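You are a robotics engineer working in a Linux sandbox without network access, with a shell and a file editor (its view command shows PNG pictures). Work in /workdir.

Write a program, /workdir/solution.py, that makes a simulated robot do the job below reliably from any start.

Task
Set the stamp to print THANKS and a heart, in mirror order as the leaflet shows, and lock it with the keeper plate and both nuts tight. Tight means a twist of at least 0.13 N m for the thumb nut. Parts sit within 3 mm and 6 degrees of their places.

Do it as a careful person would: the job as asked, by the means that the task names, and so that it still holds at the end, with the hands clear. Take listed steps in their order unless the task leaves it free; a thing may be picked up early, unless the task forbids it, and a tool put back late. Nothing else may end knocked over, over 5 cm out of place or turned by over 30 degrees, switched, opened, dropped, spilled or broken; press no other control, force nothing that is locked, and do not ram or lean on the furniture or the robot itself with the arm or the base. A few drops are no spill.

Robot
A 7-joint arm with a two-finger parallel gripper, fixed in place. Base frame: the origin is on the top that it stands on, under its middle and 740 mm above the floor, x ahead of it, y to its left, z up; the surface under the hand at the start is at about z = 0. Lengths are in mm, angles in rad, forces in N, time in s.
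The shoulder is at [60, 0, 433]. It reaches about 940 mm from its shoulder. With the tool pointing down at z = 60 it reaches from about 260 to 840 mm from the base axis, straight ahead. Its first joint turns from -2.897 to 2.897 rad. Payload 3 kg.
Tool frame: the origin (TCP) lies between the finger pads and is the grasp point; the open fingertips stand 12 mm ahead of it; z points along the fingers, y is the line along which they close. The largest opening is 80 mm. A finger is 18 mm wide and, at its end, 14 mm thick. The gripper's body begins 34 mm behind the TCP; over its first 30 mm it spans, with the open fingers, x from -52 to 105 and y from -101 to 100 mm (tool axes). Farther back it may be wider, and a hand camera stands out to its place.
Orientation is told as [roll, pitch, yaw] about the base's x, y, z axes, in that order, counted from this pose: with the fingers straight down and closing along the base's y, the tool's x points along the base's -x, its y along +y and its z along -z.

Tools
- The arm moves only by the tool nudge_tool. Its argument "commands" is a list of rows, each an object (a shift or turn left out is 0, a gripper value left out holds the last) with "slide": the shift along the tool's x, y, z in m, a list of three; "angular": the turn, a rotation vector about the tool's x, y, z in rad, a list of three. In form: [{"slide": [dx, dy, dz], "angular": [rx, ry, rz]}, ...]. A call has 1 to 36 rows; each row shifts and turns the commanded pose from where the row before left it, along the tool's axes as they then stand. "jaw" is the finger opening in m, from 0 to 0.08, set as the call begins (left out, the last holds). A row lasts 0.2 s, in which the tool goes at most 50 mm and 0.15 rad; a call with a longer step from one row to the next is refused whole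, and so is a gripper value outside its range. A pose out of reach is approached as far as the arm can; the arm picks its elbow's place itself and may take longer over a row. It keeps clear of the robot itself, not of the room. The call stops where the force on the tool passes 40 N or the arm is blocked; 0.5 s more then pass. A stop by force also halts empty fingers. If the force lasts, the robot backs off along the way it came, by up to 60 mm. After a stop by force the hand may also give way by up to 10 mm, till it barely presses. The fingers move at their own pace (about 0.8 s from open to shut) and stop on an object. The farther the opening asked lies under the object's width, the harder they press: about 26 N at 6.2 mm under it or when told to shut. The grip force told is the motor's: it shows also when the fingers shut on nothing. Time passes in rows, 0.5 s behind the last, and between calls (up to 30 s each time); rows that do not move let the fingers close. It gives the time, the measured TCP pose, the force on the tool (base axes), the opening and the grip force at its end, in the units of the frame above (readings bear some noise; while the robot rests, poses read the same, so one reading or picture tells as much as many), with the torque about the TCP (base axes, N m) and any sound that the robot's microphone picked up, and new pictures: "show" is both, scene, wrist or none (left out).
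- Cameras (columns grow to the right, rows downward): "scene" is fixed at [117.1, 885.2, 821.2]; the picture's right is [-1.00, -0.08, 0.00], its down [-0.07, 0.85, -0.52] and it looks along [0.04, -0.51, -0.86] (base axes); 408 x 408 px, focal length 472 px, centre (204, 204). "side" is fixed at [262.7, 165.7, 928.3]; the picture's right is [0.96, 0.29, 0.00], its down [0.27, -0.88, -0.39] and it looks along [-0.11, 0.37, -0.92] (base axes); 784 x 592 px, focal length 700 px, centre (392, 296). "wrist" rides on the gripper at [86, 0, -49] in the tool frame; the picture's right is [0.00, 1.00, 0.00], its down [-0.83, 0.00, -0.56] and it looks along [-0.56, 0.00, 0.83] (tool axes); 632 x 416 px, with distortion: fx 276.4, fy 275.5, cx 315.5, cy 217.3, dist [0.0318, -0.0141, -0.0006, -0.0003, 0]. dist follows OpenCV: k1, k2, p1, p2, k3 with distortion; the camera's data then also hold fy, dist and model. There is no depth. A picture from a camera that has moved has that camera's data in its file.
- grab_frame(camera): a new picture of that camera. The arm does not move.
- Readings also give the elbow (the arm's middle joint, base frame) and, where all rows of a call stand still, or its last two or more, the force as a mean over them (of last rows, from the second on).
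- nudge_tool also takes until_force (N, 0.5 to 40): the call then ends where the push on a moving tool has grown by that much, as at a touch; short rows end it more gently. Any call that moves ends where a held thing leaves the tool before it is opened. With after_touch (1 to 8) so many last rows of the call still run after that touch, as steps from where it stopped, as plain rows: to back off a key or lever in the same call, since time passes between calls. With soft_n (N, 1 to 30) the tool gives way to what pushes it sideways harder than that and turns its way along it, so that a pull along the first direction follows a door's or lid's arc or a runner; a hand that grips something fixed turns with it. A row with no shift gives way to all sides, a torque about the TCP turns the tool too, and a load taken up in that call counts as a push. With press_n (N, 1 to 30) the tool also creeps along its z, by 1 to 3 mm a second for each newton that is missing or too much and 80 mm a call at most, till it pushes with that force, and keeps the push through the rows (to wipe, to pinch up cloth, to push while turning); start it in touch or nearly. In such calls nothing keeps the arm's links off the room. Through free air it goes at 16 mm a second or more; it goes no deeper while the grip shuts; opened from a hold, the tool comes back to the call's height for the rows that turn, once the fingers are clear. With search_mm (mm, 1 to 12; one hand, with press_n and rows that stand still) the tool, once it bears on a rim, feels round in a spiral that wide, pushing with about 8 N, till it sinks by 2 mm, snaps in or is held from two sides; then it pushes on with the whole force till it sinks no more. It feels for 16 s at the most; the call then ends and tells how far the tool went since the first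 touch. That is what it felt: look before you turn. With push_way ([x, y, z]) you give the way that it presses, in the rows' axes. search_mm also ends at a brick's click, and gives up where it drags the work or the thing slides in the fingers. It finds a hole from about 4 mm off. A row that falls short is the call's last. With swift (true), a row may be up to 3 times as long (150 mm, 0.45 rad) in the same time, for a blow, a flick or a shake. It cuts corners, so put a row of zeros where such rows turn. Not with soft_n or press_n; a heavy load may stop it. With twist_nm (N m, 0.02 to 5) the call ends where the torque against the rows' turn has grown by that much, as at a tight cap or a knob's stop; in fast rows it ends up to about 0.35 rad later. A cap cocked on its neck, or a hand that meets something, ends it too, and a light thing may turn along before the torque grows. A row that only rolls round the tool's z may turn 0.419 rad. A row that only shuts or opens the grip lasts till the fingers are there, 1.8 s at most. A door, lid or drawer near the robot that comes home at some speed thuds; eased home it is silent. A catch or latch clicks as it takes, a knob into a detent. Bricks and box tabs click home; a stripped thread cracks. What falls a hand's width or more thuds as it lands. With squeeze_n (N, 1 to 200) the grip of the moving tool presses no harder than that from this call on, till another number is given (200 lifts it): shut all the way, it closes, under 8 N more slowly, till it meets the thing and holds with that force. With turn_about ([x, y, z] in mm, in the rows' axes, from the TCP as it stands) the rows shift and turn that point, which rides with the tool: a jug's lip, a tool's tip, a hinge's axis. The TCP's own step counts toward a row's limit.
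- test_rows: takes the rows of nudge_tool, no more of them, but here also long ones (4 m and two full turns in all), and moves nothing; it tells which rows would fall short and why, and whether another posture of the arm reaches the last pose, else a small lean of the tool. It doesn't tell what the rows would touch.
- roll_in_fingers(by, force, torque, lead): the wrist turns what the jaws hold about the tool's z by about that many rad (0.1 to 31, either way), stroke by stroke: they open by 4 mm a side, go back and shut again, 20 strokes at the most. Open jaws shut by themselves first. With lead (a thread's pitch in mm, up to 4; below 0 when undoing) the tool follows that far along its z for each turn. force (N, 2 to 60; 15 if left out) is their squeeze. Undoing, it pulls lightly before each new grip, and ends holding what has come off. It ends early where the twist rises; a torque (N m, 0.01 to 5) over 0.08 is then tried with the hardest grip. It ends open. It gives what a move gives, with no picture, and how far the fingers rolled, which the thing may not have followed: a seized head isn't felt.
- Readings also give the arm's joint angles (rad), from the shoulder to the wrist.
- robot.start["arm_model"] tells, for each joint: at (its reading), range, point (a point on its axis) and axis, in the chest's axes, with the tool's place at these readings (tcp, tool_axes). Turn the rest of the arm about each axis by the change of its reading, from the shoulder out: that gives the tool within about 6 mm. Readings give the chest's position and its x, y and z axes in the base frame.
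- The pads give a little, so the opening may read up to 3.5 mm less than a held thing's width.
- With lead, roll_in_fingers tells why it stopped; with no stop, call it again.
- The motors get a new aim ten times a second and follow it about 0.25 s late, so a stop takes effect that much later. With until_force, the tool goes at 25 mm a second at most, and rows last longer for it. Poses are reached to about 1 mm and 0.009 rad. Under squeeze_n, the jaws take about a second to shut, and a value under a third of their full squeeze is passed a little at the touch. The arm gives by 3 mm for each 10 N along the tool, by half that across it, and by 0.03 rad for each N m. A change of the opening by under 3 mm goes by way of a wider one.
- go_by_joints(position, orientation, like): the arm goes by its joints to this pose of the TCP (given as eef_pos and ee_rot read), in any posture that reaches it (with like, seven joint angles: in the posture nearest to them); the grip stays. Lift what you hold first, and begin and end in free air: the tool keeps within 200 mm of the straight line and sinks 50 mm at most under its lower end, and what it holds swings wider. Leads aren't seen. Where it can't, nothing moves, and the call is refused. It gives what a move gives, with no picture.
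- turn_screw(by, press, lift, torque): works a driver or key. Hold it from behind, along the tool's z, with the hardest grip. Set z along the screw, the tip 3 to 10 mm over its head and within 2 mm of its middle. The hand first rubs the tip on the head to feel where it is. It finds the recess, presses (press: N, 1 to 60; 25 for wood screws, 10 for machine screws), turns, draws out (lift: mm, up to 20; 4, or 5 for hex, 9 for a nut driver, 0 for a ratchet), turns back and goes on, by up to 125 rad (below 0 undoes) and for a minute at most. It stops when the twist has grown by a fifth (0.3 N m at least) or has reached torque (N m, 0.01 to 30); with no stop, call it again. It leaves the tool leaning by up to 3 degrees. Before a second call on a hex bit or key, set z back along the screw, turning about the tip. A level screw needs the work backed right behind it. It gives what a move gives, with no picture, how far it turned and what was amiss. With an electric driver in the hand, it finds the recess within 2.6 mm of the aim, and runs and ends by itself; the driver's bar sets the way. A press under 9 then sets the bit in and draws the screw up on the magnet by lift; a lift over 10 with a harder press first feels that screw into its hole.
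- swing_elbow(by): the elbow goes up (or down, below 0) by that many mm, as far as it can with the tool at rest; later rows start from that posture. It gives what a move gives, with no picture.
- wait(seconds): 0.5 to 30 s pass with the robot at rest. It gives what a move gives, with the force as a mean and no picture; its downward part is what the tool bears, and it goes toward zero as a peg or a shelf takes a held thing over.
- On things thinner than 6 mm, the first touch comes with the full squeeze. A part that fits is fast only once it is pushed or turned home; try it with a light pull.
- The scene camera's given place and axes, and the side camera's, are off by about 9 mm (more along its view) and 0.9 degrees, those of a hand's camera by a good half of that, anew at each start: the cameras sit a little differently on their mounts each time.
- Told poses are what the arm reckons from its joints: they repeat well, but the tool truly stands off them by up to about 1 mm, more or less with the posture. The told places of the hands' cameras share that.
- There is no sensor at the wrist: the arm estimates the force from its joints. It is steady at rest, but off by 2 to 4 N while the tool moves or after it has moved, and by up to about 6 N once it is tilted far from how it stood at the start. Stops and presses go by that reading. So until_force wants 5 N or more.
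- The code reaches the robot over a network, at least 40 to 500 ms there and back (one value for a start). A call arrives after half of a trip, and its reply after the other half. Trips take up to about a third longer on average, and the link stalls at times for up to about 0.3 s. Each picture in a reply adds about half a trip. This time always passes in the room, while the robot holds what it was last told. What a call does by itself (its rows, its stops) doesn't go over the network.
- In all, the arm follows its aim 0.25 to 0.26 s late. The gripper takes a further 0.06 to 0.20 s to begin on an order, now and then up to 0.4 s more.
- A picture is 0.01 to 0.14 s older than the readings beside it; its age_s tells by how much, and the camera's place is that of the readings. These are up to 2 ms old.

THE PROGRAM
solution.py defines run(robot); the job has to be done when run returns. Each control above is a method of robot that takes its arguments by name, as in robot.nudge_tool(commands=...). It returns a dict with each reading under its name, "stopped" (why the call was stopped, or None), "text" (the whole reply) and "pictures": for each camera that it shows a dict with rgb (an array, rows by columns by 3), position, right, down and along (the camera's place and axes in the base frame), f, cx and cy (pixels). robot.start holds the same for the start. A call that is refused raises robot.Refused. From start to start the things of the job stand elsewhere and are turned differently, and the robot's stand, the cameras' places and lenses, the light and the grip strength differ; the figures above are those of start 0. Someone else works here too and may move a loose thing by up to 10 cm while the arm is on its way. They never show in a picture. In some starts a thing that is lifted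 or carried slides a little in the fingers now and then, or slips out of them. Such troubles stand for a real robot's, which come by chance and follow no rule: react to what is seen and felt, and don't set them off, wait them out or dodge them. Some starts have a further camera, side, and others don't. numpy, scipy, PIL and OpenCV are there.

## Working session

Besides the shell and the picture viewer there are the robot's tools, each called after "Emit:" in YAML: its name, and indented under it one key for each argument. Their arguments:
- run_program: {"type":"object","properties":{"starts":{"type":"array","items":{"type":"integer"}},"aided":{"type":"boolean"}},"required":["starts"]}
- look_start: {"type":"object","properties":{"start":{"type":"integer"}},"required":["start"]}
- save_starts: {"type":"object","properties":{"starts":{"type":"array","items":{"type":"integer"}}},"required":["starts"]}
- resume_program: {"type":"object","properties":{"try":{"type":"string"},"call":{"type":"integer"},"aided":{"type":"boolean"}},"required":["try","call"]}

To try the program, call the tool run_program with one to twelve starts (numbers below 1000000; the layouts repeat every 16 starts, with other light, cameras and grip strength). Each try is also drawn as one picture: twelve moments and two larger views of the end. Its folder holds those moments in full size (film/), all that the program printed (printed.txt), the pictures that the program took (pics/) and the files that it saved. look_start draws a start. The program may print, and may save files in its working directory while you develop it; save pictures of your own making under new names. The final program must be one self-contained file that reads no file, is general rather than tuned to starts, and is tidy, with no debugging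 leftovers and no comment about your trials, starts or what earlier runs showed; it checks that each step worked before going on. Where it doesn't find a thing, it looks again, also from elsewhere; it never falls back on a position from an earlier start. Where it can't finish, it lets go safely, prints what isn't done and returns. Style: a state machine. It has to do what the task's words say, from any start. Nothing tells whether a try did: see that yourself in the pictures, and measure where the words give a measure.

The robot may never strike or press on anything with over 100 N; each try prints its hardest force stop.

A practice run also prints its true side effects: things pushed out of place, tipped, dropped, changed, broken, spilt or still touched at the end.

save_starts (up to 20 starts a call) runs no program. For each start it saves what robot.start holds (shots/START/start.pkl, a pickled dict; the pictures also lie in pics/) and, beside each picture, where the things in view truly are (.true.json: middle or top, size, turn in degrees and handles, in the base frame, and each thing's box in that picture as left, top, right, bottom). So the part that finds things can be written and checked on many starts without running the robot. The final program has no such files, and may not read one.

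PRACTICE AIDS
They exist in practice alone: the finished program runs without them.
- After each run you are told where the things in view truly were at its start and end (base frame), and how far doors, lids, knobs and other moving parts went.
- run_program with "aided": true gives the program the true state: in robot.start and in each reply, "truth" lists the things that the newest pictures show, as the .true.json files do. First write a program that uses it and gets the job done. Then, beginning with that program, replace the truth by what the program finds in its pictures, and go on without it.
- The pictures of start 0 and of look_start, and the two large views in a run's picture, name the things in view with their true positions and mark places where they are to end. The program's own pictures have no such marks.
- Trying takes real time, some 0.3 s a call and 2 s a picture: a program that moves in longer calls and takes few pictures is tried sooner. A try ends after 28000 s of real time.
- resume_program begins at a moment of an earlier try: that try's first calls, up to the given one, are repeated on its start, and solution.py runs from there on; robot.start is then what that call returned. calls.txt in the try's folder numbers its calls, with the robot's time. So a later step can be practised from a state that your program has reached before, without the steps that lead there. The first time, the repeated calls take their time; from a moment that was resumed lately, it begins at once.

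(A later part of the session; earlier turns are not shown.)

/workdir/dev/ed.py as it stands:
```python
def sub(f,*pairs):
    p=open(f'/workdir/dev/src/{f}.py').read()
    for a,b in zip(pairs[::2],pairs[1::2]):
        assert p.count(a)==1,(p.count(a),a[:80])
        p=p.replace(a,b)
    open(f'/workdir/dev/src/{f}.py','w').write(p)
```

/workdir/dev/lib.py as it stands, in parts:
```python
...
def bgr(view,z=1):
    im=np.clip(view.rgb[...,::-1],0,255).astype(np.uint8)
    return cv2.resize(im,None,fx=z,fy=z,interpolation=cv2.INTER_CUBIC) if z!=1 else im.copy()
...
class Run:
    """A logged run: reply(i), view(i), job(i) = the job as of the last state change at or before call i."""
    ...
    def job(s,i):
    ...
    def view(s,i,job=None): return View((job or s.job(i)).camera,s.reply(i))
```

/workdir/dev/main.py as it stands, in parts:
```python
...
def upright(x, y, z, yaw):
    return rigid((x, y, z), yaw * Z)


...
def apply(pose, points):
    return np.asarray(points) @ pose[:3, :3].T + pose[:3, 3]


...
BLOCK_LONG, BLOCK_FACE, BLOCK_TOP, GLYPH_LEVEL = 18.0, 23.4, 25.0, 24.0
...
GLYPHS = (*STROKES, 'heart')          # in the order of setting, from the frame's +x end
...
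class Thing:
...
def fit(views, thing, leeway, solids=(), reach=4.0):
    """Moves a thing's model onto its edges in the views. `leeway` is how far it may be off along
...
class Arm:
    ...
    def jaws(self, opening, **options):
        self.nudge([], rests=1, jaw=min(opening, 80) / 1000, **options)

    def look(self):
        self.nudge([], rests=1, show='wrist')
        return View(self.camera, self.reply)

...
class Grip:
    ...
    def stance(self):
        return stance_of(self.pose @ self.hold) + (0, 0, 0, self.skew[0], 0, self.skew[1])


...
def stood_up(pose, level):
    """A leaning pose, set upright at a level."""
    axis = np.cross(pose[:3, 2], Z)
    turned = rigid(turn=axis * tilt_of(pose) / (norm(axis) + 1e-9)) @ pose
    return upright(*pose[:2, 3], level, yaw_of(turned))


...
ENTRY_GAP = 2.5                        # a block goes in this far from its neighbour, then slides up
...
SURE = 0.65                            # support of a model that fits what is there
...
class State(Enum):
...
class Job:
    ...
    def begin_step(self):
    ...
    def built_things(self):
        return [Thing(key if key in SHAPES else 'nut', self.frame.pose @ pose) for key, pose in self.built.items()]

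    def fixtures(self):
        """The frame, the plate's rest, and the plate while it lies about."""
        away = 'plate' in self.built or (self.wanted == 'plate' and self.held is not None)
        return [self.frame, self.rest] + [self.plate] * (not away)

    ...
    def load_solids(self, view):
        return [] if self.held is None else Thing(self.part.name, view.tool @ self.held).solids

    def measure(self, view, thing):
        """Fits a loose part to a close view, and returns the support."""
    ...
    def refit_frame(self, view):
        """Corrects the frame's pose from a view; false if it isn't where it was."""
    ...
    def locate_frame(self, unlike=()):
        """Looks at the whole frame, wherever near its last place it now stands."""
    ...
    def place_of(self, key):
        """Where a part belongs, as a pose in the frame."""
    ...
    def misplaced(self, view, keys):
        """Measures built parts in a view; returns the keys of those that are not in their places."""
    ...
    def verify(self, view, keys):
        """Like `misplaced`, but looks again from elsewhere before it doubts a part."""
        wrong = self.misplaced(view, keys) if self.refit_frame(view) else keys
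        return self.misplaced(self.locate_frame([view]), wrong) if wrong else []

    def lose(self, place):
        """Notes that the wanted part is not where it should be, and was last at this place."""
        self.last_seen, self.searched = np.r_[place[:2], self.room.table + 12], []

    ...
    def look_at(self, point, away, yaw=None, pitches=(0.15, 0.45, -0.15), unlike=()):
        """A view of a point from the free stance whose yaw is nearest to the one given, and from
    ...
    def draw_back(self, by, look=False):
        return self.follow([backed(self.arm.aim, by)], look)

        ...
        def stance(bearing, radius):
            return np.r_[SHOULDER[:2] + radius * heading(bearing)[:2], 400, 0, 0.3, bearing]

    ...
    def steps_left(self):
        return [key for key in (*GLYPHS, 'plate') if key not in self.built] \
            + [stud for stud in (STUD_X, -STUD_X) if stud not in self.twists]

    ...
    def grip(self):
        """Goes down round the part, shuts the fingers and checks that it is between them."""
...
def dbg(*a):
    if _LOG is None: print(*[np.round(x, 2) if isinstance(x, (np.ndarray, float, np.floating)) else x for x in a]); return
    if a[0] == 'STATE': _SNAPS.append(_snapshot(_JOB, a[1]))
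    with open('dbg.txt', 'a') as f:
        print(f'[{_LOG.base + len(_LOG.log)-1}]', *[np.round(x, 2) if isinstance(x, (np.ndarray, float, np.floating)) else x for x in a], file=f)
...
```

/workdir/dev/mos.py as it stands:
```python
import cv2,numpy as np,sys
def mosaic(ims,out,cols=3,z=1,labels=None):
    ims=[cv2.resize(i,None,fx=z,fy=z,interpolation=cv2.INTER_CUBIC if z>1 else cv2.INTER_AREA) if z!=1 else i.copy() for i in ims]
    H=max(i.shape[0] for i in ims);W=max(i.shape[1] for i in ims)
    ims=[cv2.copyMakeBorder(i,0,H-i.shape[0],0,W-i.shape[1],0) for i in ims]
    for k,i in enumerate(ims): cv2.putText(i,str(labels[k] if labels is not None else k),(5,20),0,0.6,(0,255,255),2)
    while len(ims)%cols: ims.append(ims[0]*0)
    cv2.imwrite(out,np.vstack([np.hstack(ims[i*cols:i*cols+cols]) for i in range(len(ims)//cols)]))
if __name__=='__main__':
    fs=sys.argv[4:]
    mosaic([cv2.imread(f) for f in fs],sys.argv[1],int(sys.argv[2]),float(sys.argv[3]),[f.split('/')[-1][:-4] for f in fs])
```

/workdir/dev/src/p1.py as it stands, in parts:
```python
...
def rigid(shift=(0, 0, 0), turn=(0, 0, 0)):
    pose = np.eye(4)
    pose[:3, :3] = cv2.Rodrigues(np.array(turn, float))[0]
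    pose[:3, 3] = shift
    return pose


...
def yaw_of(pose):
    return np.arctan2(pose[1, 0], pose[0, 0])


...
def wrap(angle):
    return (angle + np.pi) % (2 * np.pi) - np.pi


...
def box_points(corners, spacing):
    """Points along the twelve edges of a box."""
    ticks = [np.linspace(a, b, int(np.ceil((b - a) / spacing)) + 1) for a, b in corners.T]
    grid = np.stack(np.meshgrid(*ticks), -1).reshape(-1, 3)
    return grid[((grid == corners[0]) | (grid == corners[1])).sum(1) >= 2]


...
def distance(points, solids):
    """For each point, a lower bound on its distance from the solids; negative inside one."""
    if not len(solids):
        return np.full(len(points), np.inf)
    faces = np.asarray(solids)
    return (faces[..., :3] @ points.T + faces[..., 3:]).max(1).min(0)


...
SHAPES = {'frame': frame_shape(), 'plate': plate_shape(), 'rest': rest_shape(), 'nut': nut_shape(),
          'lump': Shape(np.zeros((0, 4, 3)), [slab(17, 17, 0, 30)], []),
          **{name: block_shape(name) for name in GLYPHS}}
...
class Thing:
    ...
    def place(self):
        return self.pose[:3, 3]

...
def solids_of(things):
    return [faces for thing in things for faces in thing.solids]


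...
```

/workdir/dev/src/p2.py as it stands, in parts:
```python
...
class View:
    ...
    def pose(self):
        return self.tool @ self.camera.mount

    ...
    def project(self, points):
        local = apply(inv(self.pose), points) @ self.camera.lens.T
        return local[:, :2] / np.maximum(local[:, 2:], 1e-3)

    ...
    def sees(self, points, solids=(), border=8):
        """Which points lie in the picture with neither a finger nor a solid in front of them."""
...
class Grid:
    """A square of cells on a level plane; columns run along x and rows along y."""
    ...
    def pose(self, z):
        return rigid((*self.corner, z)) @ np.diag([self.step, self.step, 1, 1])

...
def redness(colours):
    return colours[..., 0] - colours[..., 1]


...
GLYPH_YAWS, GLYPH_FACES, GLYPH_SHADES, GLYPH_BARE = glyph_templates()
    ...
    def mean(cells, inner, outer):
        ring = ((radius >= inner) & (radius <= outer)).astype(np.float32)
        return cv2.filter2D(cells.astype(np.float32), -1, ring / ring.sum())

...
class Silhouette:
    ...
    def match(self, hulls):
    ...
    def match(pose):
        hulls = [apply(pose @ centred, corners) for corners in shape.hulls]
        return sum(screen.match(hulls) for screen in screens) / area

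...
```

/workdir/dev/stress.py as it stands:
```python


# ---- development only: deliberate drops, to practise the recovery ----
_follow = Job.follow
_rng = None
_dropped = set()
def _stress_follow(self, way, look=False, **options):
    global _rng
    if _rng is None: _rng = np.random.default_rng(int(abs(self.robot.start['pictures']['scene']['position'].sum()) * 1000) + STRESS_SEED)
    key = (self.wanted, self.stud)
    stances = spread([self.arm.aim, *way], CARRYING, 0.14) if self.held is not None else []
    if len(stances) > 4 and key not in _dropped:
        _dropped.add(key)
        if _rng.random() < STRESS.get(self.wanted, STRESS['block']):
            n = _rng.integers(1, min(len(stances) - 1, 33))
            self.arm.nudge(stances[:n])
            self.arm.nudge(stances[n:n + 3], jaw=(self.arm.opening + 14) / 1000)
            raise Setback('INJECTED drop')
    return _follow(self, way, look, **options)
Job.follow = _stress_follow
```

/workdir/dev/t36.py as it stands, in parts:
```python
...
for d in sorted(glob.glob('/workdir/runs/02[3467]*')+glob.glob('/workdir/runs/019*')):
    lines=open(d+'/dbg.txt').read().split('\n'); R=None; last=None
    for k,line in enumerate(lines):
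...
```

View /tmp/a.png

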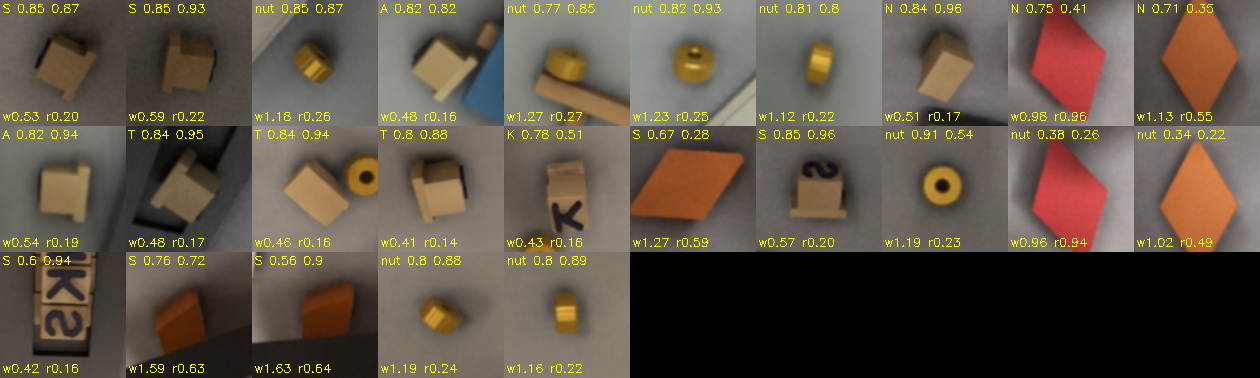

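```bash
cd /workdir/dev && grep -n "    def flatten" -A16 src/p2.py; grep -n "    def sees" -A12 src/p2.py; python3 - <<'E'
from ed import sub
sub('p2','''def find_nuts(view, grid, z, solids):''','''def shows_glyph(view, block, solids):
    """False if a block's face is in sight and does not show its glyph."""
    face = GLYPH_FACES[0] > 0
    points = apply(block.pose, Grid((0, 0), 13, 1).points(GLYPH_LEVEL)[face])
    green = cv2.remap(view.rgb, view.project(points)[None].astype(np.float32), None, cv2.INTER_LINEAR)[0, :, 1]
    shades = GLYPH_SHADES[0, GLYPHS.index(block.name), face]
    return not view.sees(points, solids).all() or shades @ green > 0.45 * norm(green - green.mean())


def find_nuts(view, grid, z, solids):''',
'''    for (*_, width, height, area), (column, row) in list(zip(*cv2.connectedComponentsWithStats(warm)[2:]))[1:]:
        if area > 110 and max(width, height) < 90:
''','''    count, labels, extents, middles = cv2.connectedComponentsWithStats(warm)
    for label, (*_, width, height, area), (column, row) in zip(range(1, count), extents[1:], middles[1:]):
        if area > 110 and max(width, height) < 90 and np.percentile(redness(colours)[labels == label], 25) < 0.36:
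''')
E
cat > t37.py <<'E'
from lib import *
import re
res=[]
for d in sorted(glob.glob('/workdir/runs/027*')+glob.glob('/workdir/runs/024*')):
    R=Run(d.split('/')[-1]); cache={}
    for line in open(d+'/dbg.txt'):
        m=re.match(r'\[(\d+)\]\s+built (T|H|A|N|K|S|heart) \[([^\]]*)\] (\S+) (\S+)',line)
        if not m: continue
        i=int(m[1])
        if i not in cache:
            j=R.job(i); v=R.view(i,j); cache={i:(j,v)}
        j,v=cache[i]; t=np.array(m[3].split(),float)
        b=Thing(m[2],j.frame.pose@upright(*t[:3],np.radians(t[5])))
        face=GLYPH_FACES[0]>0; P=apply(b.pose,Grid((0,0),13,1).points(GLYPH_LEVEL)[face])
        g=cv2.remap(v.rgb,v.project(P)[None].astype(np.float32),None,cv2.INTER_LINEAR)[0,:,1]
        sh=GLYPH_SHADES[0,GLYPHS.index(b.name),face]
        res.append((float(sh@g/norm(g-g.mean())),bool(v.sees(P,j.room.screens).all()),d[-11:],i,m[2],m[5]))
print(len(res),np.mean([r[1] for r in res]),np.percentile([r[0] for r in res if r[1]],[1,5,25,50]))
for r in sorted(res)[:10]: print(r)
E
python3 t37.py
```

```text
61:    def flatten(self, grid, z, solids=()):
62-        """The picture laid on a level plane, as log colours relative to the table's, and where
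63-        that plane is in sight."""
64-        to_camera = inv(self.pose) @ grid.pose(z)
65-        warp = self.camera.lens @ to_camera[:3, [0, 1, 3]]
66-        rgb = cv2.warpPerspective(self.rgb, warp, (grid.count,) * 2, borderMode=cv2.BORDER_REPLICATE,
67-                                  flags=cv2.INTER_LINEAR | cv2.WARP_INVERSE_MAP)
68-        coarse = Grid(grid.centre, grid.half, max(grid.step, grid.half / 60))
69-        seen = self.sees(coarse.points(z), solids, 3).reshape(coarse.count, -1).astype(np.uint8)
70-        seen = cv2.resize(seen, rgb.shape[:2], interpolation=cv2.INTER_NEAREST_EXACT) > 0
71-        return np.log(rgb + 6) - self.camera.table_colour, seen
72-
73-    def ground(self, reach):
74-        """The point of the table that the picture is centred on, at most `reach` from the eye."""
75-        axis = self.pose[:3, :3] @ (0, -0.15, 1)
76-        return self.eye + axis * min(self.eye[2] / max(-axis[2], 1e-3), reach)
77-
52:    def sees(self, points, solids=(), border=8):
53-        """Which points lie in the picture with neither a finger nor a solid in front of them."""
54-        pixels = self.project(points)
55-        seen = ((pixels > border) & (pixels < np.array(self.camera.size) - border)).all(1)
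56-        fingers = [solid(self.tool, corners) for corners in finger_boxes(self.opening)]
57-        seen[seen] = ~(hidden(points[seen], self.eye, fingers, self.camera.mount_error)
58-                       | hidden(points[seen], self.eye, solids))
59-        return seen
60-
61-    def flatten(self, grid, z, solids=()):
62-        """The picture laid on a level plane, as log colours relative to the table's, and where
63-        that plane is in sight."""
64-        to_camera = inv(self.pose) @ grid.pose(z)
468 0.9764957264957265 [0.16 0.76 0.83 0.86]
(-0.12017227709293365, True, '027_start19', 569, 'T', '0.6')
(0.1728002279996872, False, '024_start12', 188, 'T', '0.95')
(0.31661149859428406, False, '024_start12', 201, 'H', '1.0')
(0.34462231397628784, True, '024_start10', 142, 'A', '0.61')
(0.725832998752594, True, '024_start12', 188, 'S', '0.99')
(0.796980619430542, True, '024_start10', 210, 'N', '0.92')
(0.8028926849365234, True, '024_start12', 201, 'A', '0.92')
(0.8045949339866638, True, '024_start10', 225, 'N', '0.95')
(0.8058077096939087, True, '024_start12', 139, 'N', '0.86')
(0.8102326989173889, True, '024_start12', 188, 'N', '0.97')/workdir/dev/t37.py:17: RuntimeWarning: invalid value encountered in scalar divide
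  res.append((float(sh@g/norm(g-g.mean())),bool(v.sees(P,j.room.screens).all()),d[-11:],i,m[2],m[5]))
```

```bash
cd /workdir/dev && sed -i 's/norm(g-g.mean()))/(1e-6+norm(g-g.mean())))/; s/^for r in sorted(res)\[:10\]: print(r)/for r in sorted(r for r in res if r[1])[:12]: print(r)/' t37.py && python3 t37.py; grep "^\[56[5-9]\]" ../runs/027_start19/dbg.txt | cut -c1-110;  grep "^\[14[0-4]\]" ../runs/024_start10/dbg.txt | cut -c1-110; python3 - <<'E'
from lib import *
ims=[]
for tag,i in (('027_start19',569),('024_start10',142),('027_start16',524),('027_start16',526)):
    R=Run(tag); j=R.job(i); v=R.view(i,j); im=bgr(v); cv2.putText(im,f'{tag} {i}',(3,14),0,.5,(0,255,255)); ims.append(im)
cv2.imwrite('/tmp/a.png',np.vstack([np.hstack(ims[:2]),np.hstack(ims[2:])]))
E
```

```text
468 0.9764957264957265 [0.16 0.76 0.83 0.86]
(-0.12017227709293365, True, '027_start19', 569, 'T', '0.6')
(-0.09952852129936218, True, '027_start16', 526, 'K', '0.71')
(0.06025731563568115, True, '027_start16', 526, 'N', '0.48')
(0.1417209804058075, True, '027_start19', 569, 'K', '0.71')
(0.15647916495800018, True, '027_start19', 569, 'N', '0.66')
(0.16691873967647552, True, '027_start16', 524, 'K', '0.38')
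(0.21164993941783905, True, '027_start16', 524, 'N', '0.35')
(0.28972017765045166, True, '027_start24', 145, 'N', '0.78')
(0.34462231397628784, True, '024_start10', 142, 'A', '0.61')
(0.5900142192840576, True, '027_start29', 463, 'N', '0.88')
(0.613434910774231, True, '027_start29', 463, 'S', '0.73')
(0.6216650009155273, True, '027_start29', 463, 'T', '0.93')
[565]    refit frame [ 0.36  0.62 -0.   -0.   -0.   -0.01] 0.71
[566]    twist -0.07 [0.37 0.18 0.36] [20.8 20.6 20.2 19.6 20.  20.6 20.8 21.  20.8 20.6 20.2 19.8 20.  20.6 2
[567] STATE CHOOSE nut 1034.4
[567] STATE INSPECT nut 1034.4
[569]    refit frame [ 0.19  0.3   0.   -0.    0.    0.36] 0.97
[569]    refit frame [-0.04  0.    0.   -0.    0.    0.  ] 0.97
[569]    built T [57.15  0.16  8.   -0.    0.    0.13] 1.89 0.6
[569]    built H [34.74  0.18  8.   -0.   -0.   -0.16] 2.52 0.98
[569]    built A [16.76  0.31  8.    0.   -0.   -0.5 ] 2.5 0.97
[569]    built N [ 2.07  0.23  8.   -0.    0.   -0.31] 1.19 0.66
[569]    built K [-15.99   0.27   8.     0.     0.    -0.06] 1.15 0.71
[569]    built S [-37.19   0.35   8.    -0.    -0.    -0.07] 2.04 0.94
[569]    built heart [-55.1    0.29   8.    -0.    -0.    -0.33] 0.44 0.76
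[569]    built plate [-0.34  0.43 12.42  0.4   0.25 -0.06] 2.3 0.86
[569]    built 100.0 [99.4  -0.2  17.78  0.01  0.08  0.  ] 1.39 0.93
[569]    built -100.0 [-100.12    0.28   19.56    0.1    -0.27   -0.  ] 0.7 0.58
[142]    refit frame [-0.14 -0.06  0.01 -0.   -0.   -0.05] 0.85
[142]    built T [56.18 -0.27  8.    0.    0.    0.01] 0.92 0.97
[142]    built H [38.24  0.27  8.   -0.    0.   -0.22] 1.13 0.84
[142]    built A [17.25  0.    8.   -0.    0.   -0.  ] 1.85 0.61
[142]    built N [ 1.53  0.22  8.   -0.    0.01 -0.03] 0.58 0.86
[142] STATE CHOOSE N 229.1
[142] STATE APPROACH K 229.1
[143]    grip [477.7  377.13  21.55   0.    -0.12   1.93] False 21.7 39.7 8.98 1 1.48
[144]    measure heart [425.27 354.69  -0.44] 124.0 0.0 0.7
[144]    measure K [477.72 380.19  -0.44] 109.14 0.0 0.7
[144]    measure heart [425.25 354.7   -0.44] 124.1 0.0 0.71
[144]    measure K [477.72 380.19  -0.44] 109.12 0.0 0.69
[144]    lumps [[156, 178]]
[144] STATE GRIP K 233.5
```

View /tmp/a.png

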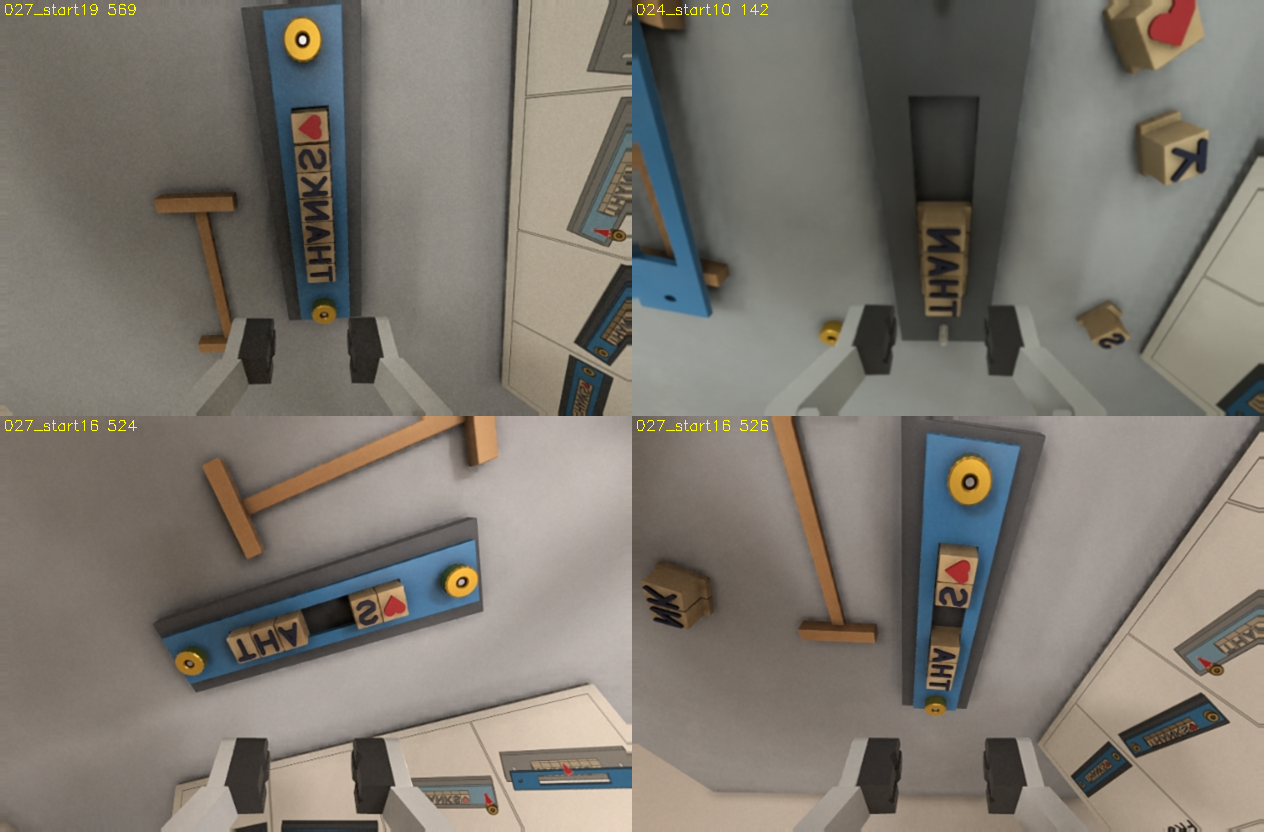

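```bash
cd /workdir/dev && sed -n '/^class Thing/,/^def equal_poses/p' src/p1.py | head -44; python3 - <<'E'
from ed import sub
sub('p2','''def shows_glyph(view, block, solids):
    """False if a block's face is in sight and does not show its glyph."""
    face = GLYPH_FACES[0] > 0
    points = apply(block.pose, Grid((0, 0), 13, 1).points(GLYPH_LEVEL)[face])
    green = cv2.remap(view.rgb, view.project(points)[None].astype(np.float32), None, cv2.INTER_LINEAR)[0, :, 1]
    shades = GLYPH_SHADES[0, GLYPHS.index(block.name), face]
    return not view.sees(points, solids).all() or shades @ green > 0.45 * norm(green - green.mean())
''','''def lacks_glyph(view, name, pose, solids):
    """Whether the face of a block in this pose would be in sight, but its glyph is not there."""
    face = GLYPH_FACES[0] > 0
    points = apply(pose, Grid((0, 0), 13, 1).points(GLYPH_LEVEL)[face])
    sight = view.eye - points.mean(0)
    if name not in GLYPHS or sight @ pose[:3, 2] < 0.5 * norm(sight) or not view.sees(points, solids).all():
        return False
    green = cv2.remap(view.rgb, view.project(points)[None].astype(np.float32), None, cv2.INTER_LINEAR)[0, :, 1]
    return GLYPH_SHADES[0, GLYPHS.index(name), face] @ green < 0.45 * norm(green - green.mean())
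''')
sub('p4',
'''        thing.measured = seen.support > SURE
''','''        thing.measured = seen.support > SURE and not lacks_glyph(view, thing.name, seen.pose, others)
''',
'''        others = solids_of(t for t in self.fixtures() + self.built_things() if t is not thing)
        seen = max((fit([view], thing, leeway, others + self.load_solids(view), reach)
''','''        others = solids_of(t for t in self.fixtures() + self.built_things() if t is not thing) + self.load_solids(view)
        seen = max((fit([view], thing, leeway, others, reach)
''',
'''        """Looks at the whole frame, wherever near its last place it now stands."""
        for away in (220, 330):
            view = self.look_at(self.frame.place, away, unlike=unlike) or self.arm.look()
''','''        """Looks across the whole frame, wherever near its last place it now stands."""
        across = self.arm.stance[5] + wrap(2 * (yaw_of(self.frame.pose) - self.arm.stance[5]) + np.pi) / 2
        for away in (220, 330):
            view = self.look_at(self.frame.place, away, across, unlike=unlike) or self.arm.look()
''',
'''            seen = fit([view], thing, leeway, others + self.room.screens)
''','''            seen = fit([view], thing, leeway, others + self.room.screens)
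            there = seen.support > 0.55 and not lacks_glyph(view, key, seen.pose, others + self.room.screens)
''',
'''            in_the_way = key == GLYPHS[-2] and GLYPHS[-1] not in self.built and off[:, 0].mean() < -1.1
            if seen.support < 0.55 or norm(off, axis=1).max() > 3.4 or in_the_way:
                wrong.append(key)
            else:
                self.built[key] = stood_up(local, self.place_of(key)[2, 3])
        return wrong
''','''            in_the_way = key == GLYPHS[-2] and GLYPHS[-1] not in self.built and off[:, 0].mean() < -1.3
            if there:
                self.built[key] = stood_up(local, self.place_of(key)[2, 3])
            if not there or norm(off, axis=1).max() > 3.4 or in_the_way:
                wrong.append(key)
        return wrong
''',
'''    def verify(self, view, keys):
        """Like `misplaced`, but looks again from elsewhere before it doubts a part."""
        wrong = self.misplaced(view, keys) if self.refit_frame(view) else keys
        return self.misplaced(self.locate_frame([view]), wrong) if wrong else []
''','''    def verify(self, view):
        """The built parts that are not in their places, in this view and in one from elsewhere."""
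        wrong = self.misplaced(view, self.built) if self.refit_frame(view) else list(self.built)
        return self.misplaced(self.locate_frame([view]), wrong) if wrong else []

    def check_work(self, view):
        """Whether all that is built is in place. If a part is not, it and those that came after
        it count as lying about again."""
        wrong, things = self.verify(view), dict(zip(self.built, self.built_things()))
        for key in itertools.dropwhile(lambda key: key not in wrong, things):
            del self.built[key]
            if key in GLYPHS:
                self.loose.append(replace(things[key], scores={key: 1}, measured=True))
        return not wrong
''',
'''        """Takes up the next step of the leaflet that is not done."""
        if not self.steps_left():
            return State.INSPECT
        step = self.steps_left()[0]
        self.wanted, self.stud = (step, None) if step in SHAPES else ('nut', step)
        return State.RUN_DOWN if step in self.built else State.APPROACH
''','''        """Takes up the next step of the leaflet that is not done, or first what lies in its way."""
        if self.trouble and self.built and 'plate' not in self.built:
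            self.trouble = ''
            self.check_work(self.locate_frame())
        if not self.steps_left():
            return State.INSPECT
        step = self.steps_left()[0]
        self.wanted, self.stud = (step, None) if step in SHAPES else ('nut', step)
        if step in GLYPHS:
            entry = [apply(self.frame.pose, box_points(corners, 4) + self.place_of(step)[:3, 3] + (-ENTRY_GAP, 0, z))
                     for corners in SHAPES[step].boxes for z in (0, 5, 10)]
            self.wanted = next((thing.name for thing in [self.plate, *self.loose] if thing.name != step
                                and distance(np.vstack(entry), thing.solids).min() < 0), step)
        return State.RUN_DOWN if step in self.built else State.APPROACH

    def is_due(self, name):
        return name == 'nut' and 'plate' in self.built or name == self.steps_left()[0]
''',
'''        if match > 0.62 and seen.support > 0.55 and 2 < height < 45:''',
'''        if min(match, seen.support) > 0.5 and match + seen.support > 1.3 and 2 < height < 45:''',
'''        """Counts the plate as built if a view shows it in its place."""
        self.built['plate'] = self.place_of('plate')
        if norm(self.plate.place - self.frame.place) > 25 or self.verify(view, ['plate']):
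            del self.built['plate']
        return 'plate' in self.built
''','''        """Counts the plate as built if a view shows it in its place, over all the blocks."""
        if not self.is_due('plate') or norm(self.plate.place - self.frame.place) > 25:
            return False
        self.built['plate'] = self.place_of('plate')
        return self.check_work(view)
''',
'''            if part in self.loose and part not in measured:
                self.loose.remove(part)
''','''            if part in self.loose and part not in measured:
                if self.measure(view, part):
                    measured.append(part)
                else:
                    self.loose.remove(part)
''',
'''        if not grip.direct:
            return State.PUT_ASIDE
''','''        if not grip.direct or not self.is_due(part.name):
            return State.PUT_ASIDE
''',
'''        return State.APPROACH if self.spot is None else State.EXAMINE

    # -- states: building''','''        return State.CHOOSE if self.spot is None else State.EXAMINE

    # -- states: building''',
'''            home = (self.frame.pose @ self.place_of(name) - self.arm.pose @ self.held)[:2, 3] + self.arm.stance[:2]
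''','''            snug = self.frame.pose @ self.place_of(name) @ rigid(SNUG * X)
            home = (snug - self.arm.pose @ self.held)[:2, 3] + self.arm.stance[:2]
''',
'''        wrong = self.verify(self.draw_back(60, look=True), list(self.built))
        if not wrong:
            return self.begin_step()
        self.lose(apply(self.frame.pose, self.built[wrong[0]][:3, 3]))
        for key in wrong:
            del self.built[key]
        return State.CHOOSE
''','''        return self.begin_step() if self.check_work(self.draw_back(60, look=True)) else State.CHOOSE
''',
'''self.verify(self.locate_frame(), list(self.built))''','''self.verify(self.locate_frame())''',
'''AIMS = (''','''SNUG = 0.6                             # and is pressed on by this much
AIMS = (''',
'''        if self.held is not None:
            self.lose((self.arm.pose @ self.held)[:3, 3])
            self.arm.jaws(0)
            if self.arm.opening < 4:
                dbg('   DROPPED', self.arm.pose @ self.held[:, 3])
                self.held, self.spot = None, (self.last_seen, 245)
        elif self.arm.stance[2] < self.room.table + 70:
            self.arm.jaws(self.arm.opening + 10)
''','''        among_things = self.arm.stance[2] < self.room.table + 55
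        if self.held is not None:
            self.lose((self.arm.pose @ self.held)[:3, 3])
            self.arm.jaws(0)
            if self.arm.opening < 4 or (among_things and 'left the tool' in self.trouble):
                dbg('   DROPPED', self.arm.pose @ self.held[:, 3])
                self.held, self.spot = None, (self.last_seen, 245)
        if self.held is None and among_things and self.arm.opening > 2:
            self.arm.jaws(self.arm.opening + 10)
''')
E
grep -n "^X, Y, Z\|^Y, Z\|X, Y" src/p1.py | head -3
```

```text
class Thing:
    name: str
    pose: np.ndarray
    scores: dict = field(default_factory=dict)     # how much it looked like each kind of part
    seen_from: float = np.inf                      # distance of the camera that gave the scores
    measured: bool = False                         # its model was fitted to a close view

    @property
    def shape(self):
        return SHAPES[self.name]

    @property
    def place(self):
        return self.pose[:3, 3]

    @property
    def middle(self):
        return apply(self.pose, (np.min(self.shape.boxes, (0, 1)) + np.max(self.shape.boxes, (0, 1))) / 2)

    @property
    def corners(self):
        return apply(self.pose, np.vstack([box_points(corners, 999) for corners in self.shape.pinches]))

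    @property
    def solids(self):
        return [solid(self.pose, corners) for corners in self.shape.boxes]


def solids_of(things):
    return [faces for thing in things for faces in thing.solids]


def grown(solids, by):
    return [faces - (0, 0, 0, by) for faces in solids]


def apart(first, second):
    """How far two places are from each other along the table."""
    return norm((first - second)[:2])


def equal_poses(thing):
21:X, Y, Z = np.eye(3)
```

```bash
cd /workdir; cat dev/mk.sh; dev/mk.sh; python -m py_compile solution.py && echo ok; wc -l dev/src/*.py; ls runs | tail -20
```

```text
#!/bin/bash
# mk.sh: dev build; mk.sh final: no debug lines; mk.sh resume RUN CALL [experiment.py]: dev build that starts from a snapshot
cd /workdir
if [ "$1" = final ]; then cat dev/src/p?.py | grep -v '^\s*dbg(' > solution.py
else cat dev/src/p?.py dev/hook.py > solution.py; fi
if [ "$1" = stress ]; then echo "STRESS = $2; STRESS_SEED = ${3:-0}" >> solution.py; cat dev/stress.py >> solution.py; fi
if [ "$1" = resume ]; then python3 - "$2" "$3" "$4" <<'PY'
import sys,glob,pickle,zlib,base64
d=glob.glob(f'/workdir/runs/{sys.argv[1]}*')[0]
snap=[s for s in pickle.load(open(d+'/snaps.pkl','rb')) if s['call']<=int(sys.argv[2])][-1]
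if snap['call']!=int(sys.argv[2]): snap['call']=int(sys.argv[2]); snap['aim']=None
snap['camera'].pop('maps',None)
s=open('/workdir/solution.py').read().replace('#RESUME#','RESUME = '+repr(base64.b64encode(zlib.compress(pickle.dumps(snap)))))
if sys.argv[3]: s+='\n'+open(sys.argv[3]).read()
open('/workdir/solution.py','w').write(s); print('resume',d,snap['call'],snap['state'])
PY
fi
python3 -m py_compile solution.py && wc -l solution.py
2273 solution.py
ok
   341 dev/src/p1.py
   516 dev/src/p2.py
   296 dev/src/p3.py
  1048 dev/src/p4.py
  2201 total
023_start10
023_start11
023_start8
023_start9
024_start10
024_start12
024_start14
024_start15
024_start8
024_start9
025_start15
026_start8
027_start16
027_start19
027_start22
027_start23
027_start24
027_start25
027_start29
027_start31
```

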